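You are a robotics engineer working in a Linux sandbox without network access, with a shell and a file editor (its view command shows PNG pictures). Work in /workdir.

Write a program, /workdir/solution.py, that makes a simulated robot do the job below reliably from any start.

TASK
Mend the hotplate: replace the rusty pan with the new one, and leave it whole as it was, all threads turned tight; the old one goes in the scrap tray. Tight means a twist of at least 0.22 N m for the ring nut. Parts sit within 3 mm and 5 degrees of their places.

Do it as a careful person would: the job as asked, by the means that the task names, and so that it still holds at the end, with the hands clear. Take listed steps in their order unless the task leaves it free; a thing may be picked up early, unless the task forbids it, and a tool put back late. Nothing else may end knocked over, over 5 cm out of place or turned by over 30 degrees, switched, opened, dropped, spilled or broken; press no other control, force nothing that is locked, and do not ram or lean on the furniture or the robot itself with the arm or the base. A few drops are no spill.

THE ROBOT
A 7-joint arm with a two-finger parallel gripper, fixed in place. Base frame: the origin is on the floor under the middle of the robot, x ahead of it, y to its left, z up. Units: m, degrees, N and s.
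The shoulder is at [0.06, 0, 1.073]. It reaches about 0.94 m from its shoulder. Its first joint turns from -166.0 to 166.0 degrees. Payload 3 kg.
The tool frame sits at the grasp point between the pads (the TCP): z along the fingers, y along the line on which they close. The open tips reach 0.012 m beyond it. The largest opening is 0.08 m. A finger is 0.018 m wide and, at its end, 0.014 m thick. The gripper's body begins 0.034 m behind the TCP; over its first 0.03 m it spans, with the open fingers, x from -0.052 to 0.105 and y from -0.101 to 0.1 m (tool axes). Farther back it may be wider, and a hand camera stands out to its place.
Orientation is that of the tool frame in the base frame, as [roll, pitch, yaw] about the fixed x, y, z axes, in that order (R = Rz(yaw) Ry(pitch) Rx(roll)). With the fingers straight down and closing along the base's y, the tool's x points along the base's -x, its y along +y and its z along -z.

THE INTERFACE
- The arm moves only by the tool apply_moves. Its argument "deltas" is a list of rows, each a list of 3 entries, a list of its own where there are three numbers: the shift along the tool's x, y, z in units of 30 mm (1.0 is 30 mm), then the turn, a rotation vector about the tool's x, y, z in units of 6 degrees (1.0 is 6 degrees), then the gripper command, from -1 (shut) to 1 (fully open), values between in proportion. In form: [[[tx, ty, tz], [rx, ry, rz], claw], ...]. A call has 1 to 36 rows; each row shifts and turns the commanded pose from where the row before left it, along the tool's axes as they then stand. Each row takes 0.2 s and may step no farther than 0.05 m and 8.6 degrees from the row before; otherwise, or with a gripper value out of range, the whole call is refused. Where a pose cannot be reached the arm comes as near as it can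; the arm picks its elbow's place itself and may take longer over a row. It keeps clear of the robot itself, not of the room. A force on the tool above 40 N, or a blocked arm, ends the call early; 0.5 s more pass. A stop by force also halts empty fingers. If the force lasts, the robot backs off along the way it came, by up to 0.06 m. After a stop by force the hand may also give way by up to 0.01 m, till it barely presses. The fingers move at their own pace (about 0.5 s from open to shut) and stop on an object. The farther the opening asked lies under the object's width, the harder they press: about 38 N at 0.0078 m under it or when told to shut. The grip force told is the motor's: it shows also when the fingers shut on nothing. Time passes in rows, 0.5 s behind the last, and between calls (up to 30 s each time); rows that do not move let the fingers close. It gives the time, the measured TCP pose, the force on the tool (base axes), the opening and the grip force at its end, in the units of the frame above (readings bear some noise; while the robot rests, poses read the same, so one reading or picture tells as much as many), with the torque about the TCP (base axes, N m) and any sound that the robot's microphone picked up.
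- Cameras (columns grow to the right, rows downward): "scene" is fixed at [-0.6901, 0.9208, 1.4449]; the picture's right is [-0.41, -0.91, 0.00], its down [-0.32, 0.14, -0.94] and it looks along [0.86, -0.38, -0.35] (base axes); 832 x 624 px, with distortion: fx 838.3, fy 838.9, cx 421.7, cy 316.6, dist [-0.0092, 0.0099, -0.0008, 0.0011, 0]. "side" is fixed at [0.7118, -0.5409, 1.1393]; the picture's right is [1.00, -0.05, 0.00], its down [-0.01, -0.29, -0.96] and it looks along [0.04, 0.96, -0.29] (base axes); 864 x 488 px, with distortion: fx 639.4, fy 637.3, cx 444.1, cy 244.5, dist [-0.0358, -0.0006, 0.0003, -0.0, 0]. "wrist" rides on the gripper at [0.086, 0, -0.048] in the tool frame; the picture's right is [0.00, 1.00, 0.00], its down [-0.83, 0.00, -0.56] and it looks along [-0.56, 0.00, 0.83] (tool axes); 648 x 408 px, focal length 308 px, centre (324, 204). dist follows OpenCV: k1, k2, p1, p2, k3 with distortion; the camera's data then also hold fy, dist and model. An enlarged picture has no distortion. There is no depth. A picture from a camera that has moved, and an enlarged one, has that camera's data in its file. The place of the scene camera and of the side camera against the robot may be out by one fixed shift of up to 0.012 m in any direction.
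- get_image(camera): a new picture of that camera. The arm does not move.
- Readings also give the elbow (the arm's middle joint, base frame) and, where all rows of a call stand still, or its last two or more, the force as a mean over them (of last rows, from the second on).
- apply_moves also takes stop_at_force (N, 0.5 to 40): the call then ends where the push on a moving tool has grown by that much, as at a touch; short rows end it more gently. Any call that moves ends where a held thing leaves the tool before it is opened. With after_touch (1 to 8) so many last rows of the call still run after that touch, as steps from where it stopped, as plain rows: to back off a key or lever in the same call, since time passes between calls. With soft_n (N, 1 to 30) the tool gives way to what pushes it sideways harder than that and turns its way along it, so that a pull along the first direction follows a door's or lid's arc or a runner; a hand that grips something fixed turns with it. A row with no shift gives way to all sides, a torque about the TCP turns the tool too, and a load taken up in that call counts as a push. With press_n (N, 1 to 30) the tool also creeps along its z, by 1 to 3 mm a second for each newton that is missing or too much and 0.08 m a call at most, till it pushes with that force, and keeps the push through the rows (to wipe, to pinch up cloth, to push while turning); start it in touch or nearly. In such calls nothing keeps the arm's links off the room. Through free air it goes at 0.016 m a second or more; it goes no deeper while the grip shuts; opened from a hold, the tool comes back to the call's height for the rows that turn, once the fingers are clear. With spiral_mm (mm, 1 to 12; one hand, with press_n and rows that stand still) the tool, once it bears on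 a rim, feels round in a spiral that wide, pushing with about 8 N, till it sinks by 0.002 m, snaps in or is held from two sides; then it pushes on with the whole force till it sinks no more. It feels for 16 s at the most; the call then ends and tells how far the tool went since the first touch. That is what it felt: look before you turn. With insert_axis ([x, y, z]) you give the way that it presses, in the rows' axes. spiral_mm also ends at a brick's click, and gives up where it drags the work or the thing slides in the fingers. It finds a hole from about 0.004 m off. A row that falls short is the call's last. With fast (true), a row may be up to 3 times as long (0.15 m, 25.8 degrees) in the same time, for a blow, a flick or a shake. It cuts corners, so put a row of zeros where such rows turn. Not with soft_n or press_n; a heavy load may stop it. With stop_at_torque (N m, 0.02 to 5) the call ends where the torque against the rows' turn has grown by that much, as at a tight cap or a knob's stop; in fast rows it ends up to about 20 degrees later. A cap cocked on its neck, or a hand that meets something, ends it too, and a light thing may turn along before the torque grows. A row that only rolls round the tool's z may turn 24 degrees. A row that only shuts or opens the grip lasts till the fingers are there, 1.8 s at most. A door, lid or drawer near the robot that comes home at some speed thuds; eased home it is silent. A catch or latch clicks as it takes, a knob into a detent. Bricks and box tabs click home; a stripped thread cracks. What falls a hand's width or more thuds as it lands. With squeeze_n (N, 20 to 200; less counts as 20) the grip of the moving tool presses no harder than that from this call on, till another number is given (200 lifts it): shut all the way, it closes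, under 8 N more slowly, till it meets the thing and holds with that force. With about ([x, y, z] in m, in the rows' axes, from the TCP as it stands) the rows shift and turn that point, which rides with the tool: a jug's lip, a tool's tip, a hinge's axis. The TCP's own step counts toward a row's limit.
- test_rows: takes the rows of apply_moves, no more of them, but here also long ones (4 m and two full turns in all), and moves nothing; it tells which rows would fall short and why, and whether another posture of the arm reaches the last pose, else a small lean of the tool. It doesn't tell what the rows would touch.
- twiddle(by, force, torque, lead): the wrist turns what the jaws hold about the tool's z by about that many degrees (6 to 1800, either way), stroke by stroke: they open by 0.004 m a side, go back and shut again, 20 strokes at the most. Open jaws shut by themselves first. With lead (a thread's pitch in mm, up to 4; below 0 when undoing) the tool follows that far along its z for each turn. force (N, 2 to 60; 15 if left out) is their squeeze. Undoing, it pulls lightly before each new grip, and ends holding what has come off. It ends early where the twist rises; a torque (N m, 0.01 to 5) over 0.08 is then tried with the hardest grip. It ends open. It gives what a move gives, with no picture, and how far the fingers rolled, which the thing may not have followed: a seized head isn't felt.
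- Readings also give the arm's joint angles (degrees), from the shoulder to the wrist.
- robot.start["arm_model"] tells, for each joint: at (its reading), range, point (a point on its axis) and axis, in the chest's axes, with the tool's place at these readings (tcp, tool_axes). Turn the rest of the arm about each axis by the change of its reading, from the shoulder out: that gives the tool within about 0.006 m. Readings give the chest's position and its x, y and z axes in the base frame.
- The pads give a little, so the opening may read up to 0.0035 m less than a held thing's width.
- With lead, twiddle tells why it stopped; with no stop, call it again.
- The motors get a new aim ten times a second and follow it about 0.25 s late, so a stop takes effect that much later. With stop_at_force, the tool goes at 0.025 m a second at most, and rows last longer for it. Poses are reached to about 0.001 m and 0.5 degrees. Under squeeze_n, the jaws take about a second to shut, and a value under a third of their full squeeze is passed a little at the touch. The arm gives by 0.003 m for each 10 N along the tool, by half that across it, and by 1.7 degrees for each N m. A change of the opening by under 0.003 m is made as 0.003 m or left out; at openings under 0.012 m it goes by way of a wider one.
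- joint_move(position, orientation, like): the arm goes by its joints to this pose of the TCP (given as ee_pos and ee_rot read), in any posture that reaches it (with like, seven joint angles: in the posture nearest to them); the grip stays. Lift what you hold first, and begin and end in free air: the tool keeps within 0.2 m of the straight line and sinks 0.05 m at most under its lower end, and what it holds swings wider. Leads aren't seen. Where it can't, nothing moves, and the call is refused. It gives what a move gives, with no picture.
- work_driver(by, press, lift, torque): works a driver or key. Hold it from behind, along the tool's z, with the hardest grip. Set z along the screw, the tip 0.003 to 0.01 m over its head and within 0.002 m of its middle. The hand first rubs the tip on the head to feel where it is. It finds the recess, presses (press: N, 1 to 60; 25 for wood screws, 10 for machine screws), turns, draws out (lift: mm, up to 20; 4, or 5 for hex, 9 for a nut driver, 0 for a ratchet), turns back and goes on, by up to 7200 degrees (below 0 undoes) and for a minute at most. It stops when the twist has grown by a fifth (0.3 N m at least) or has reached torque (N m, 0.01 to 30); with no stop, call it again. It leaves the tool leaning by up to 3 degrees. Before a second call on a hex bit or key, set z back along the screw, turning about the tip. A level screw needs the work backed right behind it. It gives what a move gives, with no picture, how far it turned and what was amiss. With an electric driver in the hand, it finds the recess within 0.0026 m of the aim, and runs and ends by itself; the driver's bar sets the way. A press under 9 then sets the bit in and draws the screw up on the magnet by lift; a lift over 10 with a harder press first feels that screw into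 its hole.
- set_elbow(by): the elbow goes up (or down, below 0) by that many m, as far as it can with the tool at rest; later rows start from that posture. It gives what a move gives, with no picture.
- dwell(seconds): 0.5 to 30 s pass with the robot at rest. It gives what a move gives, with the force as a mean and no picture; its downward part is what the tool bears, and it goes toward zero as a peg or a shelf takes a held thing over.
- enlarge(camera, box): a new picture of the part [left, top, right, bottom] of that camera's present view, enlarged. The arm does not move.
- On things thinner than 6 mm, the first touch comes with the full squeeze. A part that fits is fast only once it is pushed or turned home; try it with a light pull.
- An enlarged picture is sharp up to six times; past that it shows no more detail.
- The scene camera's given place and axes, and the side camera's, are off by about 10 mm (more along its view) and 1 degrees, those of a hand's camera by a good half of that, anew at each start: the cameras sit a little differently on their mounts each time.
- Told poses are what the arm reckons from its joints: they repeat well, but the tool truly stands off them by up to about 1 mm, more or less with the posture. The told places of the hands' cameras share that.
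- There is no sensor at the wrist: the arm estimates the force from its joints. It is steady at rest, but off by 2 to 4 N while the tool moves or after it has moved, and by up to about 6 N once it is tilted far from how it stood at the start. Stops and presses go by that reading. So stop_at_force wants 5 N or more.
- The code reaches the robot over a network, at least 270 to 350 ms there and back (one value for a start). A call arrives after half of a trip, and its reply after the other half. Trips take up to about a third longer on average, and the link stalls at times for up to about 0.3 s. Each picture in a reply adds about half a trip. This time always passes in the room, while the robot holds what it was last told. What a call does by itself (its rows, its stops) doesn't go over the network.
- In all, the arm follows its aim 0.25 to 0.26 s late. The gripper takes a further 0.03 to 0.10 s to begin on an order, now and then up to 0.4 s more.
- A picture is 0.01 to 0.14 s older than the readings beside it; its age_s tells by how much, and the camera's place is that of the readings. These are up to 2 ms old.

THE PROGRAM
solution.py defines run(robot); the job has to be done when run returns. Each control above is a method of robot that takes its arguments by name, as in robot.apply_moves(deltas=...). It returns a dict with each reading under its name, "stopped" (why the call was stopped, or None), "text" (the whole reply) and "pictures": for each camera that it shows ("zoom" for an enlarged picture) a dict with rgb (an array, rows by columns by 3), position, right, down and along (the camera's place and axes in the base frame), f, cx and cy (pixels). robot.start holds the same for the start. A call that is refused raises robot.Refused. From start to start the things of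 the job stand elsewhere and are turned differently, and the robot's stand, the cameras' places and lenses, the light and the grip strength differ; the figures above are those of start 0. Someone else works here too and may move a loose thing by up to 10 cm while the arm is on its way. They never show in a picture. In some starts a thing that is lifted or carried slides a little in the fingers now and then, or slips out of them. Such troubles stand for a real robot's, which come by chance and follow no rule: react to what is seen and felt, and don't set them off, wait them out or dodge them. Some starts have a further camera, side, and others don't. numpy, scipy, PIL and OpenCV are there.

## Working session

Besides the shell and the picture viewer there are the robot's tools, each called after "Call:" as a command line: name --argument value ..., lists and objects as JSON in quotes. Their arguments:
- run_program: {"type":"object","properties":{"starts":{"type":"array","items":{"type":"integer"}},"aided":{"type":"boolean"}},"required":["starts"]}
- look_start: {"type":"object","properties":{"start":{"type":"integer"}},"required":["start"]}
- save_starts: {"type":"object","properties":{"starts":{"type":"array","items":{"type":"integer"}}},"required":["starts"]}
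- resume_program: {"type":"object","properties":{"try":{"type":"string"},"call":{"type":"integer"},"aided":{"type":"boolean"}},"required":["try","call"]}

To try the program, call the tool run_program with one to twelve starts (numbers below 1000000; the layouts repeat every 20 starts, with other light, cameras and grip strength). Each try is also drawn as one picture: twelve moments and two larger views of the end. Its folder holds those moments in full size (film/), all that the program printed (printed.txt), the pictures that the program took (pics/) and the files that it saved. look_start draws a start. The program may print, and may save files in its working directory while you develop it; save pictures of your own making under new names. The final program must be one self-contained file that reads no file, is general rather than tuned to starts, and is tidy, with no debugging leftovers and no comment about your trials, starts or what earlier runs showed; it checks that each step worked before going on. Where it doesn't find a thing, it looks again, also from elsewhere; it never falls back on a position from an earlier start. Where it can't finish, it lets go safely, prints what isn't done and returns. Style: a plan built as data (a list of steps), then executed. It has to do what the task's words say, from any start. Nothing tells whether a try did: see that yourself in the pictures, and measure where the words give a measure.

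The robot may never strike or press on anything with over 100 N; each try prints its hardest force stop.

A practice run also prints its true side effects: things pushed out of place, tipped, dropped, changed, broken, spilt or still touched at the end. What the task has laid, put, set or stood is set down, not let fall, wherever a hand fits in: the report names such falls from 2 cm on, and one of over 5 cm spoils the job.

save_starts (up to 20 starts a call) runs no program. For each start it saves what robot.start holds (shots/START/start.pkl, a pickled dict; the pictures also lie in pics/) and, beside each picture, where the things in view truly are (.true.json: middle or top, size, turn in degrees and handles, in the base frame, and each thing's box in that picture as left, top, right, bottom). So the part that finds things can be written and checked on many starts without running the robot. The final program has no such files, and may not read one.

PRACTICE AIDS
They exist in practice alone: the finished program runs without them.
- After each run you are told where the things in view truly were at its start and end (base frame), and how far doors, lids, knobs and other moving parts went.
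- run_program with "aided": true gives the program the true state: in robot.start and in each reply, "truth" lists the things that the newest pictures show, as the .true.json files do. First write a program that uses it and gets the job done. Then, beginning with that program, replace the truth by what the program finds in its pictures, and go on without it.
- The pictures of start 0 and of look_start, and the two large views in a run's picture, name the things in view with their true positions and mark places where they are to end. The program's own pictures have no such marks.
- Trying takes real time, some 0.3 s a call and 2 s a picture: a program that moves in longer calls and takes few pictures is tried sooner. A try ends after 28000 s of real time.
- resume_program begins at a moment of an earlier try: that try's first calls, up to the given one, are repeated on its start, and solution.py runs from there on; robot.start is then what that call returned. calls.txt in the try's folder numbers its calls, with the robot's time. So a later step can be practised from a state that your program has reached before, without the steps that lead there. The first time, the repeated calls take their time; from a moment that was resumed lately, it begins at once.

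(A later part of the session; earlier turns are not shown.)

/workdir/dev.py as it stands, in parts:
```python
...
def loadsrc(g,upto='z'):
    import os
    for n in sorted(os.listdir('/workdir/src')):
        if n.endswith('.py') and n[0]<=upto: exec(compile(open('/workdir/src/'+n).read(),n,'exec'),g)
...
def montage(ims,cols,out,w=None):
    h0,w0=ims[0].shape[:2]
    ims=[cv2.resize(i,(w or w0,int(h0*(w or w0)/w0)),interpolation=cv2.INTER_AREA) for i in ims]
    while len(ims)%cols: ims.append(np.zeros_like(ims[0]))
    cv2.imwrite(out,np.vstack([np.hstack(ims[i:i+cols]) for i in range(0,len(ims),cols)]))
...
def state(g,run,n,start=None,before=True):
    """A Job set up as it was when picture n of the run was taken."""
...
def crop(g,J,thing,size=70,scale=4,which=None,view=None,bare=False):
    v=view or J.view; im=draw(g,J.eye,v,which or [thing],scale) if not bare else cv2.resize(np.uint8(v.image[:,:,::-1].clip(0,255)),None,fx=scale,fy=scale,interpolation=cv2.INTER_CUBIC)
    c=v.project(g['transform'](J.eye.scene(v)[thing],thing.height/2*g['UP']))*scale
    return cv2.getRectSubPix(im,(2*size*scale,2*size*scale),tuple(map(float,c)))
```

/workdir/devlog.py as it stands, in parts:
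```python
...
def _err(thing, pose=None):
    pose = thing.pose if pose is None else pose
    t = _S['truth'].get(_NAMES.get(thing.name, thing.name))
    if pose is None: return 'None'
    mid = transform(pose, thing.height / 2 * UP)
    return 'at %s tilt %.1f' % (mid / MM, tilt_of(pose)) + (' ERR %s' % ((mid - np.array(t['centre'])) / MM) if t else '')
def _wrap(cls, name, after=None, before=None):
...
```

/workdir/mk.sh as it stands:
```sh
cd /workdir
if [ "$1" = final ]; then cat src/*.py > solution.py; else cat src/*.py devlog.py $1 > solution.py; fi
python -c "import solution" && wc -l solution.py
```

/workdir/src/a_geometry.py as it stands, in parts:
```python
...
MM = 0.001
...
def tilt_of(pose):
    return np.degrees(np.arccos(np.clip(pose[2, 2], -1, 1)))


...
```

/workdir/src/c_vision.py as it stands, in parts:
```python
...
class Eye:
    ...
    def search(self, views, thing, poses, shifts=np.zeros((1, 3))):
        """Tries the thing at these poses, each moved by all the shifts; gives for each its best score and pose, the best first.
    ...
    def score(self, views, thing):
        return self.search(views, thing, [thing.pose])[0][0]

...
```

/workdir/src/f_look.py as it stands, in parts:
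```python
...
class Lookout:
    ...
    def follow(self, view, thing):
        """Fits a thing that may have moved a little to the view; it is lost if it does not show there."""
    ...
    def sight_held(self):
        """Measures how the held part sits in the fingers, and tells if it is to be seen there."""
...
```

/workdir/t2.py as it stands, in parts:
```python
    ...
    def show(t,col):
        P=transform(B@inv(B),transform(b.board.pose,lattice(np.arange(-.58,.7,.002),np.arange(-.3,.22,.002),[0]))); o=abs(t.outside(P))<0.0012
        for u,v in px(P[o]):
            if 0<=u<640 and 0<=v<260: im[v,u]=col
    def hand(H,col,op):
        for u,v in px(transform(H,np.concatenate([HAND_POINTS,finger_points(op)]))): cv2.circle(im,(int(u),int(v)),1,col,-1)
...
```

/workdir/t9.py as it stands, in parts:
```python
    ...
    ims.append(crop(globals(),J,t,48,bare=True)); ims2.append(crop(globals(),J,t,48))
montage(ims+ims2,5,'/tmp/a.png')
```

```bash
cd /workdir; cat > odd.py <<'E'
import sys,re,glob
import numpy as np
for run in sorted(sum((glob.glob('/workdir/runs/%s*'%a) for a in sys.argv[1:]),[])):
    print('==',run.split('/')[-1])
    for l in open(run+'/log.txt'):
        l=l.rstrip(); odd=bool(re.search('TROUBLE|LOSE|slanted|False|REFUSED|left the tool|END|sound',l))
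        if 'stop[' in l and 'twiddle' not in l: odd=True
        m=re.search(r'score ([\d.]+)',l)
        if m and float(m[1])<0.72: odd=True
        m=re.search(r'ERR \[(.*?)\]',l)
        if m and 'survey' not in l:
            e=np.array(m[1].split(),float)
            if 'hotplate' in l: e[2]+=15
            if abs(e[:2]).max()>3 or abs(e[2])>2: odd=True
        if 'glance' in l:
            bad=[x for x in re.findall(r'(\w+) ([\d.]+)/([\d.]+)',l) if float(x[1])<0.62 and float(x[2])>0.55]
            if bad: print(l[:22],bad)
            continue
        m=re.search(r'droop ([\d.]+)',l)
        if m and float(m[1])>25: odd=True
        m=re.search(r'let go, off \[(.*?)\]',l)
        if m and abs(np.array(m[1].split(),float)).max()>3: odd=True
        if odd: print(re.sub(' +',' ',l)[:170])
E
./mk.sh
```

```text
1446 solution.py
```

Call:
run_program --starts '[1,6,8,12,13,17]' --aided true

```text
start 1: the program ran to its end; ended at 849 s after 374 calls; force stops 0; side effects: none; picture: runs/023_start1/film.png
truly, at the start (base frame, m): hotplate middle [0.536, 0.332, 0.793], turned -45.0 degrees; new pan middle [0.604, 0.136, 0.756], turned 141.0 degrees; flame crown middle [0.537, 0.333, 0.839], turned -45.0 degrees; burner cap middle [0.537, 0.333, 0.85], turned -45.0 degrees; pot grate middle [0.537, 0.333, 0.844], turned -45.0 degrees; ring nut middle [0.537, 0.333, 0.821], turned -45.0 degrees; rusty pan middle [0.537, 0.333, 0.819], turned -45.0 degrees; scrap tray top [0.352, 0.464, 0.751], turned -45.0 degrees
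truly, at the end (base frame, m): hotplate middle [0.535, 0.332, 0.793], turned -45.0 degrees; new pan middle [0.535, 0.333, 0.819], turned -154.0 degrees; flame crown middle [0.536, 0.333, 0.839], turned -52.0 degrees; burner cap middle [0.536, 0.333, 0.85], turned 66.0 degrees; pot grate middle [0.536, 0.333, 0.844], turned -45.0 degrees; ring nut middle [0.535, 0.333, 0.821], turned -21.0 degrees; rusty pan middle [0.352, 0.466, 0.76], turned -90.0 degrees; scrap tray top [0.352, 0.464, 0.751], turned -45.0 degrees
Trouble: the burner cap slipped out.
The hotplate is mended.

start 6: the program crashed; ended at 2449 s after 935 calls; force stops 0; side effects: none; picture: runs/023_start6/film.png
truly, at the start (base frame, m): hotplate middle [0.591, 0.336, 0.793], turned -42.0 degrees; new pan middle [0.828, 0.26, 0.756], turned -82.0 degrees; flame crown middle [0.592, 0.337, 0.839], turned -42.0 degrees; burner cap middle [0.592, 0.337, 0.85], turned -42.0 degrees; pot grate middle [0.592, 0.337, 0.844], turned -42.0 degrees; ring nut middle [0.592, 0.337, 0.821], turned -42.0 degrees; rusty pan middle [0.592, 0.337, 0.819], turned -42.0 degrees; scrap tray top [0.462, 0.503, 0.751], turned -46.0 degrees
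truly, at the end (base frame, m): hotplate middle [0.591, 0.336, 0.793], turned -42.0 degrees; new pan middle [0.828, 0.26, 0.756], turned -82.0 degrees; flame crown middle [0.592, 0.337, 0.839], turned -42.0 degrees; burner cap middle [0.592, 0.337, 0.85], turned -42.0 degrees; pot grate middle [0.302, 0.674, 0.769], turned 45.0 degrees; ring nut middle [0.592, 0.337, 0.821], turned -42.0 degrees; rusty pan middle [0.592, 0.337, 0.819], turned -42.0 degrees; maple pastry board middle [0.622, 0.352, 0.741], turned -46.0 degrees
Trouble: the burner cap did not come up with the fingers.
Trouble: the flame crown is nowhere to be seen.
Trouble: the flame crown is nowhere to be seen.
Trouble: the flame crown is nowhere to be seen.
Trouble: the flame crown is nowhere to be seen.
Trouble: the flame crown is nowhere to be seen.
Trouble: the flame crown is nowhere to be seen.
Trouble: the ring nut is nowhere to be seen.
Traceback (most recent call last):
  File "solution.py", line 1445, in run
    try: _run(_Robot(robot))
         ~~~~^^^^^^^^^^^^^^^
  File "solution.py", line 1355, in run
    job.take_stock()
    ~~~~~~~~~~~~~~^^
  File "solution.py", line 1405, in g
    try: r = f(self, *a, **k)
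             ~^^^^^^^^^^^^^^^
  File "solution.py", line 1314, in take_stock
    self.glance()
    ~~~~~~~~~~~^^
  File "solution.py", line 1085, in glance
    self.find(thing)
    ~~~~~~~~~^^^^^^^
  File "solution.py", line 1105, in find
    if self.examine(thing, pose):
       ~~~~~~~~~~~~^^^^^^^^^^^^^
  File "solution.py", line 1405, in g
    try: r = f(self, *a, **k)
             ~^^^^^^^^^^^^^^^
  File "solution.py", line 1122, in examine
    slanted = self.eye.pinpoint(views, thing, self.resting(thing, attitudes(thing), [middle], 30 * MM), nearby(24, 3, 6))
  File "solution.py", line 1405, in g
    try: r = f(self, *a, **k)
             ~^^^^^^^^^^^^^^^
  File "solution.py", line 486, in pinpoint
    return self.best_fit(views, thing, [pose for _, pose in found[:5]], (3, 3, 3, 4, 4, 4))
           ~~~~~~~~~~~~~^^^^^^^^^^^^^^^^^^^^^^^^^^^^^^^^^^^^^^^^^^^^^^^^^^^^^^^^^^^^^^^^^^^
  File "solution.py", line 477, in best_fit
    return max(fitted, key=lambda one: one[0])
ValueError: max() iterable argument is empty

start 8: the program ran to its end; ended at 862 s after 383 calls; force stops 0; side effects: none; picture: runs/023_start8/film.png
truly, at the start (base frame, m): hotplate middle [0.566, 0.281, 0.793], turned -50.0 degrees; new pan middle [0.791, 0.206, 0.756], turned 138.0 degrees; flame crown middle [0.567, 0.282, 0.839], turned -50.0 degrees; burner cap middle [0.567, 0.282, 0.85], turned -50.0 degrees; pot grate middle [0.567, 0.282, 0.844], turned -50.0 degrees; ring nut middle [0.567, 0.282, 0.821], turned -50.0 degrees; rusty pan middle [0.567, 0.282, 0.819], turned -50.0 degrees; scrap tray top [0.45, 0.469, 0.751], turned -47.0 degrees; scrap tray middle [0.45, 0.469, 0.759], turned -47.0 degrees; maple pastry board middle [0.608, 0.315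, 0.741], turned -47.0 degrees
truly, at the end (base frame, m): hotplate middle [0.564, 0.282, 0.793], turned -50.0 degrees; new pan middle [0.565, 0.283, 0.819], turned 162.0 degrees; flame crown middle [0.566, 0.282, 0.839], turned -50.0 degrees; burner cap middle [0.566, 0.282, 0.85], turned -50.0 degrees; pot grate middle [0.565, 0.283, 0.844], turned -50.0 degrees; ring nut middle [0.565, 0.282, 0.821], turned -27.0 degrees; rusty pan middle [0.449, 0.469, 0.76], turned -1.0 degrees; scrap tray top [0.45, 0.469, 0.751], turned -47.0 degrees
The hotplate is mended.

start 12: the program ran to its end; ended at 1256 s after 488 calls; force stops 0; side effects: none; picture: runs/023_start12/film.png
truly, at the start (base frame, m): hotplate middle [0.722, 0.45, 0.793], turned -38.0 degrees; new pan middle [0.838, 0.27, 0.756], turned 122.0 degrees; flame crown middle [0.723, 0.451, 0.839], turned -38.0 degrees; burner cap middle [0.723, 0.451, 0.85], turned -38.0 degrees; pot grate middle [0.723, 0.451, 0.844], turned -38.0 degrees; ring nut middle [0.723, 0.451, 0.821], turned -38.0 degrees; rusty pan middle [0.723, 0.451, 0.819], turned -38.0 degrees; scrap tray top [0.543, 0.573, 0.751], turned -43.0 degrees; scrap tray middle [0.543, 0.573, 0.759], turned -43.0 degrees
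truly, at the end (base frame, m): hotplate middle [0.714, 0.447, 0.793], turned -40.0 degrees; new pan middle [0.715, 0.448, 0.819], turned 66.0 degrees; flame crown middle [0.714, 0.448, 0.839], turned -39.0 degrees; burner cap middle [0.714, 0.448, 0.85], turned -39.0 degrees; pot grate middle [0.715, 0.447, 0.844], turned -40.0 degrees; ring nut middle [0.715, 0.447, 0.821], turned -48.0 degrees; rusty pan middle [0.543, 0.573, 0.76], turned -15.0 degrees; scrap tray top [0.544, 0.574, 0.751], turned -43.0 degrees
Trouble: the ring nut did not come up with the fingers.
The hotplate is mended.

start 13: the program ran to its end; ended at 873 s after 374 calls; force stops 0; side effects: none; picture: runs/023_start13/film.png
truly, at the start (base frame, m): hotplate middle [0.625, 0.425, 0.793], turned -43.0 degrees; new pan middle [0.72, 0.198, 0.756], turned 140.0 degrees; flame crown middle [0.626, 0.426, 0.839], turned -43.0 degrees; burner cap middle [0.626, 0.426, 0.85], turned -43.0 degrees; pot grate middle [0.626, 0.426, 0.844], turned -43.0 degrees; ring nut middle [0.626, 0.426, 0.821], turned -43.0 degrees; rusty pan middle [0.626, 0.426, 0.819], turned -43.0 degrees; scrap tray top [0.438, 0.519, 0.751], turned -43.0 degrees; scrap tray middle [0.438, 0.519, 0.759], turned -43.0 degrees; maple pastry board middle [0.606, 0.376, 0.741], turned -43.0 degrees
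truly, at the end (base frame, m): hotplate middle [0.624, 0.424, 0.793], turned -44.0 degrees; new pan middle [0.624, 0.424, 0.819], turned -160.0 degrees; flame crown middle [0.625, 0.424, 0.839], turned -44.0 degrees; burner cap middle [0.624, 0.424, 0.85], turned -43.0 degrees; pot grate middle [0.625, 0.425, 0.844], turned -44.0 degrees; ring nut middle [0.624, 0.425, 0.821], turned -20.0 degrees; rusty pan middle [0.436, 0.519, 0.76], turned 2.0 degrees; scrap tray top [0.438, 0.519, 0.751], turned -43.0 degrees
The hotplate is mended.

start 17: the program ran to its end; ended at 865 s after 370 calls; force stops 0; side effects: none; picture: runs/023_start17/film.png
truly, at the start (base frame, m): hotplate middle [0.695, 0.394, 0.793], turned -44.0 degrees; new pan middle [0.79, 0.192, 0.756], turned -77.0 degrees; flame crown middle [0.696, 0.395, 0.839], turned -44.0 degrees; burner cap middle [0.696, 0.395, 0.85], turned -44.0 degrees; pot grate middle [0.696, 0.395, 0.844], turned -44.0 degrees; ring nut middle [0.696, 0.395, 0.821], turned -44.0 degrees; rusty pan middle [0.696, 0.395, 0.819], turned -44.0 degrees; scrap tray top [0.506, 0.515, 0.751], turned -43.0 degrees
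truly, at the end (base frame, m): hotplate middle [0.695, 0.393, 0.793], turned -44.0 degrees; new pan middle [0.697, 0.393, 0.819], turned -9.0 degrees; flame crown middle [0.696, 0.394, 0.839], turned -44.0 degrees; burner cap middle [0.696, 0.395, 0.85], turned -44.0 degrees; pot grate middle [0.696, 0.394, 0.844], turned -44.0 degrees; ring nut middle [0.696, 0.394, 0.821], turned -23.0 degrees; rusty pan middle [0.506, 0.513, 0.76], turned 2.0 degrees; scrap tray top [0.506, 0.515, 0.751], turned -43.0 degrees
The hotplate is mended.
```

```bash
cd /workdir; python odd.py 023
```

```text
== 023_start1
 173.8 v22 held burner cap False score 0.09 shown 0.81 at [689. 229.5 789.3] tilt 0.3 ERR [ 0. 0.5 34.3] changed [0. 0. 0.] 0.0
 175.3 stop[88] apply_moves stopped in row 1: the held thing left the tool; the [-0.1 -1.4 -0.3] gap 0.0
 175.3 TROUBLE in put the burner cap slipped out
 176.7 v22 LOSE burner cap
 223.5 v28 held flame crown True score 0.56 shown 0.99 at [717.6 152.3 793. ] tilt 0.4 ERR [ 0.6 0.3 -0. ] changed [ 0.6 -0.1 1.2] 0.1
 848.4 END cpu 37 pictures 62
== 023_start12
 551.6 stop[259] apply_moves stopped in row 2: the held thing left the tool; the [-1.5 0.2 0.6] gap 0.0
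 551.6 let go, off [-221.9 29.6 -41.7]
 555.9 v42 LOSE ring nut
 555.9 TROUBLE in take the ring nut did not come up with the fingers
1255.7 END cpu 44 pictures 73
== 023_start13
 105.4 slanted 0.40 at [694.5 450.2 855.2] tilt 65.4 ERR [-25.5 252.2 99.2]
 105.4 v16 examine new pan False flat 0.20 at [694.5 450.2 855.2] tilt 65.4 ERR [-25.5 252.2 99.2] cpu 3
 872.7 END cpu 38 pictures 62
== 023_start17
 865.0 END cpu 38 pictures 61
== 023_start6
 171.8 stop[83] apply_moves stopped in row 2: the held thing left the tool; the [-0.7 -1.7 -2.1] gap 0.0
 171.8 let go, off [ 290.3 -300.6 98.6]
 176.2 v21 LOSE burner cap
 176.2 TROUBLE in take the burner cap did not come up with the fingers
 181.9   v22 glance tr [('crown', '0.00', '0.92')]
 181.9 v22 LOSE flame crown
 181.9 v22 LOSE ring nut
 217.3 slanted 0.47 at [579.8 410.4 832.1] tilt 61.3 ERR [-12.2 73.4 -6.9]
 217.3 v28 examine flame crown False flat 0.28 at [579.8 410.4 832.1] tilt 61.3 ERR [-12.2 73.4 -6.9] cpu 3
 229.8 slanted 0.49 at [655.1 346.4 825.4] tilt 97.5 ERR [ 63.1 9.4 -13.6]
 229.8 v30 examine flame crown False flat 0.29 at [655.1 346.4 825.4] tilt 97.5 ERR [ 63.1 9.4 -13.6] cpu 3
 255.3 slanted 0.49 at [572.1 409.2 838.7] tilt 61.1 ERR [-19.9 72.2 -0.3]
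 255.3 v33 examine flame crown False flat 0.30 at [572.1 409.2 838.7] tilt 61.1 ERR [-19.9 72.2 -0.3] cpu 3
 270.8 slanted 0.48 at [521.4 338. 827.9] tilt 55.5 ERR [-70.6 1. -11.1]
 270.8 v35 examine flame crown False flat 0.37 at [499.9 330.9 823.3] tilt 0.0 ERR [-92.1 -6.1 -15.7] cpu 3
 292.0 slanted 0.45 at [667.2 346.4 839.7] tilt 87.4 ERR [75.2 9.4 0.7]
 292.0 v38 examine flame crown False flat 0.34 at [682.4 339. 820.3] tilt 0.0 ERR [ 90.4 2. -18.7] cpu 4
 313.1 slanted 0.43 at [753.5 281. 834.8] tilt 60.7 ERR [161.5 -56. -4.2]
 313.1 v40 examine flame crown False flat 0.20 at [753.5 281. 834.8] tilt 60.7 ERR [161.5 -56. -4.2] cpu 2
 346.9 slanted 0.44 at [535.7 296.8 831.7] tilt 64.8 ERR [-56.3 -40.2 -7.3]
 346.9 v43 examine flame crown False flat 0.13 at [535.7 296.8 831.7] tilt 64.8 ERR [-56.3 -40.2 -7.3] cpu 3
 361.2 slanted 0.31 at [587.1 193.9 783.1] tilt 61.6 ERR [ -4.9 -143.1 -55.9]
 361.2 v45 examine flame crown False flat 0.00 at [587.1 193.9 783.1] tilt 61.6 ERR [ -4.9 -143.1 -55.9] cpu 2
 380.5 slanted 0.44 at [656.5 353. 831.6] tilt 62.5 ERR [64.5 16. -7.4]
 380.5 v48 examine flame crown False flat 0.32 at [656.5 353. 831.6] tilt 62.5 ERR [64.5 16. -7.4] cpu 3
 399.9 slanted 0.51 at [610.5 393.4 841.8] tilt 47.6 ERR [18.5 56.4 2.8]
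 399.9 v50 examine flame crown False flat 0.13 at [610.5 393.4 841.8] tilt 47.6 ERR [18.5 56.4 2.8] cpu 2
 419.3 slanted 0.47 at [657.7 349.7 825.5] tilt 70.8 ERR [ 65.7 12.7 -13.5]
 419.3 v53 examine flame crown False flat 0.34 at [657.7 349.7 825.5] tilt 70.8 ERR [ 65.7 12.7 -13.5] cpu 4
 438.9 slanted 0.46 at [562.2 403.8 827.6] tilt 48.3 ERR [-29.8 66.8 -11.4]
 438.9 v55 examine flame crown False flat 0.35 at [586.9 424.8 820.2] tilt 0.0 ERR [ -5.1 87.8 -18.8] cpu 4
 438.9 TROUBLE in take_stock the flame crown is nowhere to be seen
 463.5 slanted 0.48 at [668.2 341.7 843.3] tilt 83.2 ERR [76.2 4.7 4.3]
 463.5 v59 examine flame crown False flat 0.29 at [668.2 341.7 843.3] tilt 83.2 ERR [76.2 4.7 4.3] cpu 3
 482.8 slanted 0.47 at [576. 409.7 832.6] tilt 60.0 ERR [-16. 72.7 -6.4]
 482.8 v61 examine flame crown False flat 0.27 at [576. 409.7 832.6] tilt 60.0 ERR [-16. 72.7 -6.4] cpu 3
 511.3 slanted 0.49 at [526.9 337.5 821.5] tilt 53.7 ERR [-65.1 0.5 -17.5]
 511.3 v64 examine flame crown False flat 0.36 at [526.9 337.5 821.5] tilt 53.7 ERR [-65.1 0.5 -17.5] cpu 3
 527.5 slanted 0.49 at [573.2 409.1 837.4] tilt 61.1 ERR [-18.8 72.1 -1.6]
 527.5 v66 examine flame crown False flat 0.29 at [573.2 409.1 837.4] tilt 61.1 ERR [-18.8 72.1 -1.6] cpu 2
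 547.7 slanted 0.45 at [667.8 346.7 838.3] tilt 87.7 ERR [75.8 9.7 -0.7]
 547.7 v69 examine flame crown False flat 0.33 at [682.1 339.1 820.2] tilt 0.0 ERR [ 90.1 2.1 -18.8] cpu 3
 568.5 slanted 0.00 at [711.9 325.5 778.6] tilt 87.7 ERR [119.9 -11.5 -60.4]
 568.5 v71 examine flame crown False flat 0.19 at [752. 287.5 820.3] tilt 0.0 ERR [160. -49.5 -18.7] cpu 2
 602.1 slanted 0.47 at [534.4 300. 824.5] tilt 61.3 ERR [-57.6 -37. -14.5]
 602.1 v74 examine flame crown False flat 0.14 at [534.4 300. 824.5] tilt 61.3 ERR [-57.6 -37. -14.5] cpu 3
 616.2 slanted 0.44 at [579.6 205.5 776.2] tilt 62.3 ERR [ -12.4 -131.5 -62.8]
 616.2 v76 examine flame crown False flat 0.00 at [579.6 205.5 776.2] tilt 62.3 ERR [ -12.4 -131.5 -62.8] cpu 2
 636.7 slanted 0.49 at [613.9 387.8 843.3] tilt 47.7 ERR [21.9 50.8 4.3]
 636.7 v79 examine flame crown False flat 0.15 at [613.9 387.8 843.3] tilt 47.7 ERR [21.9 50.8 4.3] cpu 2
 648.5 slanted 0.43 at [655.6 353.3 833.6] tilt 58.1 ERR [63.6 16.3 -5.4]
 648.5 v81 examine flame crown False flat 0.32 at [680.6 336.9 820.3] tilt 0.0 ERR [ 88.6 -0.1 -18.7] cpu 3
 671.6 slanted 0.48 at [504.7 317.6 838.3] tilt 38.5 ERR [-87.3 -19.4 -0.7]
 671.6 v84 examine flame crown False flat 0.33 at [504.7 317.6 838.3] tilt 38.5 ERR [-87.3 -19.4 -0.7] cpu 2
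 684.2 slanted 0.48 at [668.8 344.2 839.1] tilt 87.8 ERR [76.8 7.2 0.1]
 684.2 v86 examine flame crown False flat 0.33 at [668.8 344.2 839.1] tilt 87.8 ERR [76.8 7.2 0.1] cpu 3
 684.2 TROUBLE in take_stock the flame crown is nowhere to be seen
 708.9 slanted 0.44 at [654.8 354.9 832.5] tilt 55.4 ERR [62.8 17.9 -6.5]
 708.9 v90 examine flame crown False flat 0.29 at [654.8 354.9 832.5] tilt 55.4 ERR [62.8 17.9 -6.5] cpu 3
 727.5 slanted 0.47 at [579.1 408.9 832.3] tilt 59.0 ERR [-12.9 71.9 -6.7]
 727.5 v92 examine flame crown False flat 0.29 at [579.1 408.9 832.3] tilt 59.0 ERR [-12.9 71.9 -6.7] cpu 3
 756.2 slanted 0.48 at [572.3 409.2 837.6] tilt 61.3 ERR [-19.7 72.2 -1.4]
 756.2 v95 examine flame crown False flat 0.29 at [572.3 409.2 837.6] tilt 61.3 ERR [-19.7 72.2 -1.4] cpu 3
 771.2 slanted 0.00 at [325. 516.1 750.2] tilt 0.2 ERR [-267. 179.1 -88.8]
 771.2 v97 examine flame crown False flat 0.00 at [332.6 524.6 757.3] tilt 0.0 ERR [-259.4 187.6 -81.7] cpu 1
 790.3 slanted 0.00 at [708.6 322.7 778.6] tilt 82.8 ERR [116.6 -14.3 -60.4]
 790.3 v100 examine flame crown False flat 0.16 at [750.3 291.3 820.2] tilt 0.0 ERR [158.3 -45.7 -18.8] cpu 3
 803.0 slanted 0.44 at [655. 353. 834.6] tilt 57.0 ERR [63. 16. -4.4]
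 803.0 v102 examine flame crown False flat 0.33 at [682.3 338.8 820.2] tilt 0.0 ERR [ 90.3 1.8 -18.8] cpu 4
 834.0 slanted 0.43 at [542.1 295.5 823.6] tilt 61.9 ERR [-49.9 -41.5 -15.4]
 834.0 v105 examine flame crown False flat 0.14 at [542.1 295.5 823.6] tilt 61.9 ERR [-49.9 -41.5 -15.4] cpu 4
 848.8 slanted 0.46 at [578.2 207.8 774.3] tilt 63.1 ERR [ -13.8 -129.2 -64.7]
 848.8 v107 examine flame crown False flat 0.00 at [578.2 207.8 774.3] tilt 63.1 ERR [ -13.8 -129.2 -64.7] cpu 2
 868.9 slanted 0.46 at [658.9 350.3 825.6] tilt 73.5 ERR [ 66.9 13.3 -13.4]
 868.9 v110 examine flame crown False flat 0.33 at [658.9 350.3 825.6] tilt 73.5 ERR [ 66.9 13.3 -13.4] cpu 5
 898.0 slanted 0.33 at [610. 326.2 868.9] tilt 57.0 ERR [ 18. -10.8 29.9]
 898.0 v112 examine flame crown False flat 0.05 at [610. 326.2 868.9] tilt 57.0 ERR [ 18. -10.8 29.9] cpu 2
 922.7 slanted 0.44 at [654.7 349.1 830.9] tilt 81.6 ERR [62.7 12.1 -8.1]
 922.7 v115 examine flame crown False flat 0.34 at [682. 338.6 820.3] tilt 0.0 ERR [ 90. 1.6 -18.7] cpu 5
 947.0 slanted 0.34 at [793.1 313.7 780.9] tilt 48.2 ERR [201.1 -23.3 -58.1]
 947.0 v117 examine flame crown False flat 0.03 at [793.1 313.7 780.9] tilt 48.2 ERR [201.1 -23.3 -58.1] cpu 3
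 947.0 TROUBLE in take_stock the flame crown is nowhere to be seen
 972.1 slanted 0.51 at [668.1 342.5 842.3] tilt 84.5 ERR [76.1 5.5 3.3]
 972.1 v121 examine flame crown False flat 0.29 at [668.1 342.5 842.3] tilt 84.5 ERR [76.1 5.5 3.3] cpu 4
 992.3 slanted 0.49 at [603.7 408.2 824.3] tilt 96.7 ERR [ 11.7 71.2 -14.7]
 992.3 v123 examine flame crown False flat 0.29 at [603.7 408.2 824.3] tilt 96.7 ERR [ 11.7 71.2 -14.7] cpu 4
1022.4 slanted 0.48 at [579.9 409.4 831.6] tilt 60.4 ERR [-12.1 72.4 -7.4]
1022.4 v126 examine flame crown False flat 0.30 at [579.9 409.4 831.6] tilt 60.4 ERR [-12.1 72.4 -7.4] cpu 4
1039.0 slanted 0.48 at [525.2 339. 823.7] tilt 53.1 ERR [-66.8 2. -15.3]
1039.0 v128 examine flame crown False flat 0.35 at [525.2 339. 823.7] tilt 53.1 ERR [-66.8 2. -15.3] cpu 5
1063.7 slanted 0.51 at [654.5 356.1 823.3] tilt 54.9 ERR [ 62.5 19.1 -15.7]
1063.7 v131 examine flame crown False flat 0.34 at [654.5 356.1 823.3] tilt 54.9 ERR [ 62.5 19.1 -15.7] cpu 5
1087.7 slanted 0.00 at [708.5 323.1 777.1] tilt 87.4 ERR [116.5 -13.9 -61.9]
1087.7 v133 examine flame crown False flat 0.17 at [750.4 286.6 820.3] tilt 0.0 ERR [158.4 -50.4 -18.7] cpu 3
1122.7 slanted 0.46 at [540.9 294.3 826.3] tilt 64.1 ERR [-51.1 -42.7 -12.7]
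1122.7 v136 examine flame crown False flat 0.12 at [540.9 294.3 826.3] tilt 64.1 ERR [-51.1 -42.7 -12.7] cpu 4
1140.8 slanted 0.00 at [285.7 329.8 732.7] tilt 0.7 ERR [-306.3 -7.2 -106.3]
1140.8 v138 examine flame crown False flat 0.00 at [292.9 338.8 745.2] tilt 0.0 ERR [-299.1 1.8 -93.8] cpu 1
1166.6 slanted 0.21 at [572.6 474.7 786.4] tilt 54.4 ERR [-19.4 137.7 -52.6]
1166.6 v141 examine flame crown False flat 0.04 at [572.6 474.7 786.4] tilt 54.4 ERR [-19.4 137.7 -52.6] cpu 3
1197.6 slanted 0.31 at [621. 387.3 818.1] tilt 38.9 ERR [ 29. 50.3 -20.9]
1197.6 v143 examine flame crown False flat 0.13 at [621. 387.3 818.1] tilt 38.9 ERR [ 29. 50.3 -20.9] cpu 3
1226.0 slanted 0.37 at [796.3 310.8 765.8] tilt 52.8 ERR [204.3 -26.2 -73.2]
1226.0 v146 examine flame crown False flat 0.05 at [796.3 310.8 765.8] tilt 52.8 ERR [204.3 -26.2 -73.2] cpu 3
1240.4 slanted 0.43 at [655.7 349.7 831.9] tilt 87.2 ERR [63.7 12.7 -7.1]
1240.4 v148 examine flame crown False flat 0.34 at [682.3 338.5 820.3] tilt 0.0 ERR [ 90.3 1.5 -18.7] cpu 5
1240.4 TROUBLE in take_stock the flame crown is nowhere to be seen
1269.7 slanted 0.48 at [579.5 408.9 832.2] tilt 57.9 ERR [-12.5 71.9 -6.8]
1269.7 v152 examine flame crown False flat 0.30 at [579.5 408.9 832.2] tilt 57.9 ERR [-12.5 71.9 -6.8] cpu 4
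1283.6 slanted 0.47 at [654.6 350. 831.9] tilt 91.9 ERR [62.6 13. -7.1]
1283.6 v154 examine flame crown False flat 0.31 at [654.6 350. 831.9] tilt 91.9 ERR [62.6 13. -7.1] cpu 4
1310.3 slanted 0.49 at [572.9 409.6 837.9] tilt 61.4 ERR [-19.1 72.6 -1.1]
1310.3 v157 examine flame crown False flat 0.30 at [572.9 409.6 837.9] tilt 61.4 ERR [-19.1 72.6 -1.1] cpu 4
1326.8 slanted 0.52 at [524.6 349.7 825.1] tilt 56.3 ERR [-67.4 12.7 -13.9]
1326.8 v159 examine flame crown False flat 0.34 at [524.6 349.7 825.1] tilt 56.3 ERR [-67.4 12.7 -13.9] cpu 5
1349.9 slanted 0.00 at [707.7 320.8 780.3] tilt 83.1 ERR [115.7 -16.2 -58.7]
1349.9 v162 examine flame crown False flat 0.17 at [750. 287.2 820.3] tilt 0.0 ERR [158. -49.8 -18.7] cpu 3
1362.9 slanted 0.46 at [654.5 348.4 830.9] tilt 82.7 ERR [62.5 11.4 -8.1]
1362.9 v164 examine flame crown False flat 0.34 at [682.4 339. 820.3] tilt 0.0 ERR [ 90.4 2. -18.7] cpu 5
1394.5 slanted 0.45 at [548.7 286.5 824.7] tilt 60.0 ERR [-43.3 -50.5 -14.3]
1394.5 v167 examine flame crown False flat 0.14 at [548.7 286.5 824.7] tilt 60.0 ERR [-43.3 -50.5 -14.3] cpu 4
1409.5 slanted 0.29 at [586.6 193.2 783.3] tilt 102.3 ERR [ -5.4 -143.8 -55.7]
1409.5 v169 examine flame crown False flat 0.00 at [586.6 193.2 783.3] tilt 102.3 ERR [ -5.4 -143.8 -55.7] cpu 2
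1429.4 slanted 0.43 at [655.2 355.1 833.2] tilt 60.0 ERR [63.2 18.1 -5.8]
1429.4 v172 examine flame crown False flat 0.33 at [682.1 338.9 820.3] tilt 0.0 ERR [ 90.1 1.9 -18.7] cpu 5
1458.6 slanted 0.33 at [562.5 326.7 865.3] tilt 52.1 ERR [-29.5 -10.3 26.3]
1458.6 v174 examine flame crown False flat 0.10 at [562.5 326.7 865.3] tilt 52.1 ERR [-29.5 -10.3 26.3] cpu 2
1483.5 slanted 0.47 at [654.5 349.5 831.4] tilt 84.2 ERR [62.5 12.5 -7.6]
1483.5 v177 examine flame crown False flat 0.34 at [654.5 349.5 831.4] tilt 84.2 ERR [62.5 12.5 -7.6] cpu 5
1504.2 slanted 0.46 at [557.6 402.6 830.9] tilt 52.2 ERR [-34.4 65.6 -8.1]
1504.2 v179 examine flame crown False flat 0.36 at [586.9 425. 820.2] tilt 0.0 ERR [ -5.1 88. -18.8] cpu 5
1504.2 TROUBLE in take_stock the flame crown is nowhere to be seen
1529.9 slanted 0.47 at [654.9 350.1 832.3] tilt 95.5 ERR [62.9 13.1 -6.7]
1529.9 v183 examine flame crown False flat 0.26 at [654.9 350.1 832.3] tilt 95.5 ERR [62.9 13.1 -6.7] cpu 4
1549.7 slanted 0.48 at [580.4 409.6 831.9] tilt 62.8 ERR [-11.6 72.6 -7.1]
1549.7 v185 examine flame crown False flat 0.29 at [580.4 409.6 831.9] tilt 62.8 ERR [-11.6 72.6 -7.1] cpu 4
1579.5 slanted 0.49 at [574.2 409.2 836.4] tilt 59.8 ERR [-17.8 72.2 -2.6]
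1579.5 v188 examine flame crown False flat 0.26 at [574.2 409.2 836.4] tilt 59.8 ERR [-17.8 72.2 -2.6] cpu 3
1595.7 slanted 0.51 at [524.9 349.4 825.3] tilt 55.6 ERR [-67.1 12.4 -13.7]
1595.7 v190 examine flame crown False flat 0.35 at [524.9 349.4 825.3] tilt 55.6 ERR [-67.1 12.4 -13.7] cpu 5
1618.5 slanted 0.46 at [667.5 346.2 839.4] tilt 87.3 ERR [75.5 9.2 0.4]
1618.5 v193 examine flame crown False flat 0.33 at [667.5 346.2 839.4] tilt 87.3 ERR [75.5 9.2 0.4] cpu 5
1640.8 slanted 0.00 at [710. 324.5 778.4] tilt 87.5 ERR [118. -12.5 -60.6]
1640.8 v195 examine flame crown False flat 0.18 at [751.2 287.3 820.3] tilt 0.0 ERR [159.2 -49.7 -18.7] cpu 3
1675.7 slanted 0.43 at [546.3 287.6 826.3] tilt 61.2 ERR [-45.7 -49.4 -12.7]
1675.7 v198 examine flame crown False flat 0.13 at [546.3 287.6 826.3] tilt 61.2 ERR [-45.7 -49.4 -12.7] cpu 4
1691.0 slanted 0.32 at [588.6 194.6 784.7] tilt 69.1 ERR [ -3.4 -142.4 -54.3]
1691.0 v200 examine flame crown False flat 0.00 at [588.6 194.6 784.7] tilt 69.1 ERR [ -3.4 -142.4 -54.3] cpu 2
1720.8 slanted 0.31 at [610.5 333.4 859.2] tilt 84.1 ERR [18.5 -3.6 20.2]
1720.8 v203 examine flame crown False flat 0.10 at [610.5 333.4 859.2] tilt 84.1 ERR [18.5 -3.6 20.2] cpu 3
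1740.7 slanted 0.43 at [657.3 352.7 831.6] tilt 62.4 ERR [65.3 15.7 -7.4]
1740.7 v205 examine flame crown False flat 0.34 at [682.2 338.8 820.3] tilt 0.0 ERR [ 90.2 1.8 -18.7] cpu 5
1764.8 slanted 0.46 at [667.3 345.8 839.5] tilt 86.9 ERR [75.3 8.8 0.5]
1764.8 v208 examine flame crown False flat 0.33 at [667.3 345.8 839.5] tilt 86.9 ERR [75.3 8.8 0.5] cpu 5
1780.8 slanted 0.48 at [616.9 214.7 839.4] tilt 63.3 ERR [ 24.9 -122.3 0.4]
1780.8 v210 examine flame crown False flat 0.22 at [616.9 214.7 839.4] tilt 63.3 ERR [ 24.9 -122.3 0.4] cpu 4
1780.8 TROUBLE in take_stock the flame crown is nowhere to be seen
1808.3 slanted 0.49 at [653.9 350.3 833.9] tilt 96.9 ERR [61.9 13.3 -5.1]
1808.3 v214 examine flame crown False flat 0.29 at [653.9 350.3 833.9] tilt 96.9 ERR [61.9 13.3 -5.1] cpu 4
1828.6 slanted 0.48 at [596.6 406.8 832.4] tilt 60.3 ERR [ 4.6 69.8 -6.6]
1828.6 v216 examine flame crown False flat 0.30 at [596.6 406.8 832.4] tilt 60.3 ERR [ 4.6 69.8 -6.6] cpu 4
1858.5 slanted 0.49 at [571.9 408.5 838.9] tilt 59.1 ERR [-20.1 71.5 -0.1]
1858.5 v219 examine flame crown False flat 0.30 at [571.9 408.5 838.9] tilt 59.1 ERR [-20.1 71.5 -0.1] cpu 3
1874.5 slanted 0.49 at [523.4 339.1 825.3] tilt 56.2 ERR [-68.6 2.1 -13.7]
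1874.5 v221 examine flame crown False flat 0.34 at [523.4 339.1 825.3] tilt 56.2 ERR [-68.6 2.1 -13.7] cpu 5
1897.5 slanted 0.49 at [668.6 344.2 839.7] tilt 88.1 ERR [76.6 7.2 0.7]
1897.5 v224 examine flame crown False flat 0.33 at [668.6 344.2 839.7] tilt 88.1 ERR [76.6 7.2 0.7] cpu 5
1919.4 slanted 0.43 at [754.3 280.6 833.5] tilt 60.1 ERR [162.3 -56.4 -5.5]
1919.4 v226 examine flame crown False flat 0.18 at [754.3 280.6 833.5] tilt 60.1 ERR [162.3 -56.4 -5.5] cpu 3
1954.1 slanted 0.45 at [548.3 288.4 823.9] tilt 61.5 ERR [-43.7 -48.6 -15.1]
1954.1 v229 examine flame crown False flat 0.11 at [548.3 288.4 823.9] tilt 61.5 ERR [-43.7 -48.6 -15.1] cpu 4
1969.1 slanted 0.33 at [588.5 196.1 783.6] tilt 60.5 ERR [ -3.5 -140.9 -55.4]
1969.1 v231 examine flame crown False flat 0.00 at [588.5 196.1 783.6] tilt 60.5 ERR [ -3.5 -140.9 -55.4] cpu 2
1999.0 slanted 0.62 at [583.8 333.6 844.2] tilt 54.0 ERR [-8.2 -3.4 5.2]
1999.0 v234 examine flame crown True flat 0.09 at [583.8 333.6 844.2] tilt 54.0 ERR [-8.2 -3.4 5.2] cpu 2
2025.8 slanted 0.39 at [644.1 16.9 764.9] tilt 61.1 ERR [ 52.1 -320.1 -56.1]
2025.8 v237 examine ring nut False flat 0.15 at [644.1 16.9 764.9] tilt 61.1 ERR [ 52.1 -320.1 -56.1] cpu 2
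2039.9 slanted 0.20 at [766.2 333.9 766.3] tilt 58.1 ERR [174.2 -3.1 -54.7]
2039.9 v239 examine ring nut False flat 0.07 at [766.2 333.9 766.3] tilt 58.1 ERR [174.2 -3.1 -54.7] cpu 2
2064.8 slanted 0.42 at [600.2 213. 770.5] tilt 144.5 ERR [ 8.2 -124. -50.5]
2064.8 v242 examine ring nut False flat 0.02 at [600.2 213. 770.5] tilt 144.5 ERR [ 8.2 -124. -50.5] cpu 3
2080.6 slanted 0.21 at [299.1 514.6 738.1] tilt 171.9 ERR [-292.9 177.6 -82.9]
2080.6 v244 examine ring nut False flat 0.07 at [299.1 514.6 738.1] tilt 171.9 ERR [-292.9 177.6 -82.9] cpu 3
2106.6 slanted 0.38 at [630.4 122.4 752. ] tilt 67.7 ERR [ 38.4 -214.6 -69. ]
2106.6 v247 examine ring nut False flat 0.12 at [630.4 122.4 752. ] tilt 67.7 ERR [ 38.4 -214.6 -69. ] cpu 4
2120.9 slanted 0.28 at [726.4 272.7 777.2] tilt 62.9 ERR [134.4 -64.3 -43.8]
2120.9 v249 examine ring nut False flat 0.06 at [726.4 272.7 777.2] tilt 62.9 ERR [134.4 -64.3 -43.8] cpu 2
2152.4 slanted 0.37 at [547.9 99.4 764.4] tilt 58.8 ERR [ -44.1 -237.6 -56.6]
2152.4 v252 examine ring nut False flat 0.13 at [547.9 99.4 764.4] tilt 58.8 ERR [ -44.1 -237.6 -56.6] cpu 2
2168.4 slanted 0.16 at [296.3 508.8 742.5] tilt 64.6 ERR [-295.7 171.8 -78.5]
2168.4 v254 examine ring nut False flat 0.11 at [294.2 506.9 743.2] tilt 0.0 ERR [-297.8 169.9 -77.8] cpu 3
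2193.6 slanted 0.41 at [752.9 -99.5 742. ] tilt 90.5 ERR [ 160.9 -436.5 -79. ]
2193.6 v257 examine ring nut False flat 0.18 at [752.9 -99.5 742. ] tilt 90.5 ERR [ 160.9 -436.5 -79. ] cpu 2
2208.7 slanted 0.12 at [615.4 510. 770. ] tilt 55.4 ERR [ 23.4 173. -51. ]
2208.7 v259 examine ring nut False flat 0.00 at [559.3 503.5 755.3] tilt 0.0 ERR [-32.7 166.5 -65.7] cpu 1
2229.8 slanted 0.34 at [529.1 131.2 749.4] tilt 59.6 ERR [ -62.9 -205.8 -71.6]
2229.8 v262 examine ring nut False flat 0.14 at [529.1 131.2 749.4] tilt 59.6 ERR [ -62.9 -205.8 -71.6] cpu 2
2244.6 slanted 0.33 at [535.9 104.3 749.9] tilt 67.1 ERR [ -56.1 -232.7 -71.1]
2244.6 v264 examine ring nut False flat 0.15 at [535.9 104.3 749.9] tilt 67.1 ERR [ -56.1 -232.7 -71.1] cpu 1
2244.6 TROUBLE in take_stock the ring nut is nowhere to be seen
2252.2   v265 glance t [('crown', '0.00', '0.77')]
2252.2 v265 LOSE flame crown
2268.4 slanted 0.33 at [587.4 371.6 864.5] tilt 51.0 ERR [-4.6 34.6 25.5]
2268.4 v268 examine flame crown False flat 0.12 at [587.4 371.6 864.5] tilt 51.0 ERR [-4.6 34.6 25.5] cpu 2
2291.3 slanted 0.65 at [568.2 237.6 776.2] tilt 71.1 ERR [-23.8 -99.4 -62.8]
2291.3 v270 examine flame crown True flat 0.00 at [568.2 237.6 776.2] tilt 71.1 ERR [-23.8 -99.4 -62.8] cpu 3
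2313.5 slanted 0.38 at [646. 16.1 763. ] tilt 61.4 ERR [ 54. -320.9 -58. ]
2313.5 v273 examine ring nut False flat 0.15 at [646. 16.1 763. ] tilt 61.4 ERR [ 54. -320.9 -58. ] cpu 2
2327.9 slanted 0.00 at [788.6 315.4 746.9] tilt 1.1 ERR [196.6 -21.6 -74.1]
2327.9 v275 examine ring nut False flat 0.00 at [797.6 325. 755.3] tilt 0.0 ERR [205.6 -12. -65.7] cpu 2
2352.8 slanted 0.43 at [598. 216. 762.4] tilt 22.2 ERR [ 6. -121. -58.6]
2352.8 v278 examine ring nut False flat 0.03 at [598. 216. 762.4] tilt 22.2 ERR [ 6. -121. -58.6] cpu 2
2370.0 slanted 0.41 at [633.6 119.4 752.7] tilt 65.8 ERR [ 41.6 -217.6 -68.3]
2370.0 v280 examine ring nut False flat 0.14 at [633.6 119.4 752.7] tilt 65.8 ERR [ 41.6 -217.6 -68.3] cpu 3
2389.9 slanted 0.29 at [725.5 269.6 774.7] tilt 56.7 ERR [133.5 -67.4 -46.3]
2389.9 v283 examine ring nut False flat 0.06 at [725.5 269.6 774.7] tilt 56.7 ERR [133.5 -67.4 -46.3] cpu 2
2409.4 slanted 0.41 at [638.7 114.8 753.5] tilt 67.7 ERR [ 46.7 -222.2 -67.5]
2409.4 v285 examine ring nut False flat 0.16 at [638.7 114.8 753.5] tilt 67.7 ERR [ 46.7 -222.2 -67.5] cpu 4
2448.2 END cpu 377 pictures 288
== 023_start8
 221.9 v26 held flame crown False score 0.38 shown 0.71 at [702.7 51.2 792. ] tilt 0.1 ERR [-0.3 0.2 1. ] changed [0. 0. 0.] 0.0
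 241.4   v28 glance tr [('grate', '0.61', '1.00')]
 499.5   v37 glance tr [('grate', '0.61', '1.00')]
 522.7 v39 held new pan True score 0.78 shown 0.85 at [570.3 286.4 883.6] tilt 4.3 ERR [ 1.3 3.4 -1.4] changed [ 4.7 2.4 -2.5] 4.1
 526.9 v40 held new pan True score 0.79 shown 0.83 at [566.4 276.8 888.9] tilt 2.9 ERR [ 0.4 -2.2 2.9] changed [-3.6 -2.1 6.2] 3.1
 767.3   v55 glance tr [('grate', '0.60', '1.00')]
 861.8 END cpu 38 pictures 63
```

```bash
cd /workdir; sed -i 's/        if odd: print(re.sub/        if odd and (k:=k+1)<=LIM: print(re.sub/; s/^    print(.==.,run.split.*$/    print("==",run.split("\/")[-1]); k=0/; s/^import numpy as np/import numpy as np, os; LIM=int(os.environ.get("LIM",14))/' odd.py; cat > show.py <<'E'
from dev import *
loadsrc(globals())
# usage: show.py size run:n:thing ... ; refits and draws
np.set_printoptions(precision=1,suppress=True,linewidth=200)
size=int(sys.argv[1]); ims=[];ims2=[]
for a in sys.argv[2:]:
    r,n,name=a.split(':'); run=glob.glob('runs/'+r.replace('_','_start'))[0]
    J,d,N=state(globals(),run,int(n)); t=getattr(J.bench,name); J.look=lambda hand=None:J.view
    if J.held: J.sight_held()
    if t is J.held: t.pose=J.view.hand@J.hold
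    else:
        try: J.follow(J.view,t)
        except Trouble: t.pose=d['poses'][t.name]
    tr=d['truth'].get(t.name); print(a,'%.2f'%J.eye.score([J.view],t),'tilt %.1f'%tilt_of(t.pose),tr and (t.middle-tr['centre'])/MM)
    sc=max(1,round(220/size))
    ims.append(crop(globals(),J,t,size,sc,bare=True)); ims2.append(crop(globals(),J,t,size,sc))
montage(ims+ims2,len(ims),'/tmp/a.png')
E
python show.py 110 023_8:26:crown 023_1:28:crown 022_0:26:crown 022_0:67:crown; cp /tmp/a.png /tmp/b.png;  python show.py 220 023_8:39:new_pan 023_8:40:new_pan 023_8:41:new_pan 023_8:42:new_pan; grep -A14 "fit new pan" runs/023_start8/log.txt | cut -c1-170
```

```text
023_8:26:crown 0.38 tilt 0.1 [-0.3  0.2  1. ]
023_1:28:crown 0.56 tilt 0.4 [ 0.6  0.3 -0. ]
022_0:26:crown 0.68 tilt 1.2 [-1.3  0.1  0.4]
022_0:67:crown 0.92 tilt 0.6 [-0.6  0.7  0. ]
023_8:39:new_pan 0.78 tilt 4.3 [ 1.3  3.4 -1.4]
023_8:40:new_pan 0.79 tilt 2.9 [ 0.4 -2.2  2.9]
023_8:41:new_pan 0.91 tilt 11.1 [0.2 0.2 0.5]
023_8:42:new_pan 0.96 tilt 0.1 [-0.5 -0.2  1. ]
 499.5 STEP[230] fit new pan
 508.2   v38 follow new pan score 0.96 shown 1.00 at [790.8 206.7 756.5] tilt 0.0 ERR [-0.2  0.7  0.5]
 513.0   gripped at tilt 22 roll -11 off [-0.3 -0.2 -0.1]
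 516.6   taken gap 2.5
 522.7   v39 held new pan True score 0.78 shown 0.85 at [570.3 286.4 883.6] tilt 4.3 ERR [ 1.3  3.4 -1.4] changed [ 4.7  2.4 -2.5] 4.1
 522.7   v39 follow hotplate score 0.90 shown 0.48 at [565.3 282.5 778.6] tilt 0.0 ERR [  0.3   0.5 -14.4]
 526.9   v40 held new pan True score 0.79 shown 0.83 at [566.4 276.8 888.9] tilt 2.9 ERR [ 0.4 -2.2  2.9] changed [-3.6 -2.1  6.2] 3.1
 526.9   v40 follow hotplate score 0.90 shown 0.59 at [565.3 282.6 778.8] tilt 0.0 ERR [  0.3   0.6 -14.2]
 531.3   v41 held new pan True score 0.91 shown 0.84 at [566.2 282.2 891.5] tilt 11.1 ERR [0.2 0.2 0.5] changed [ 0.5  0.6 -2.7] 1.4
 531.3   v41 follow hotplate score 0.88 shown 0.55 at [565.4 282.7 778.5] tilt 0.0 ERR [  0.4   0.7 -14.5]
 535.3   v42 held new pan True score 0.96 shown 0.84 at [564.5 282.8 884. ] tilt 0.1 ERR [-0.5 -0.2  1. ] changed [ 0.1 -0.  -0. ] 0.1
 535.3   v42 follow hotplate score 0.92 shown 0.45 at [565.1 282.7 778.8] tilt 0.0 ERR [  0.1   0.7 -14.2]
 535.3   lined up tilt 34 roll 3 droop 0.0
 542.1   let go, off [0.9 0.1 0.3]
 547.8   v43 follow new pan score 0.93 shown 0.90 at [566.  282.9 819.4] tilt 0.0 ERR [ 0.  -0.1  0.4]
```

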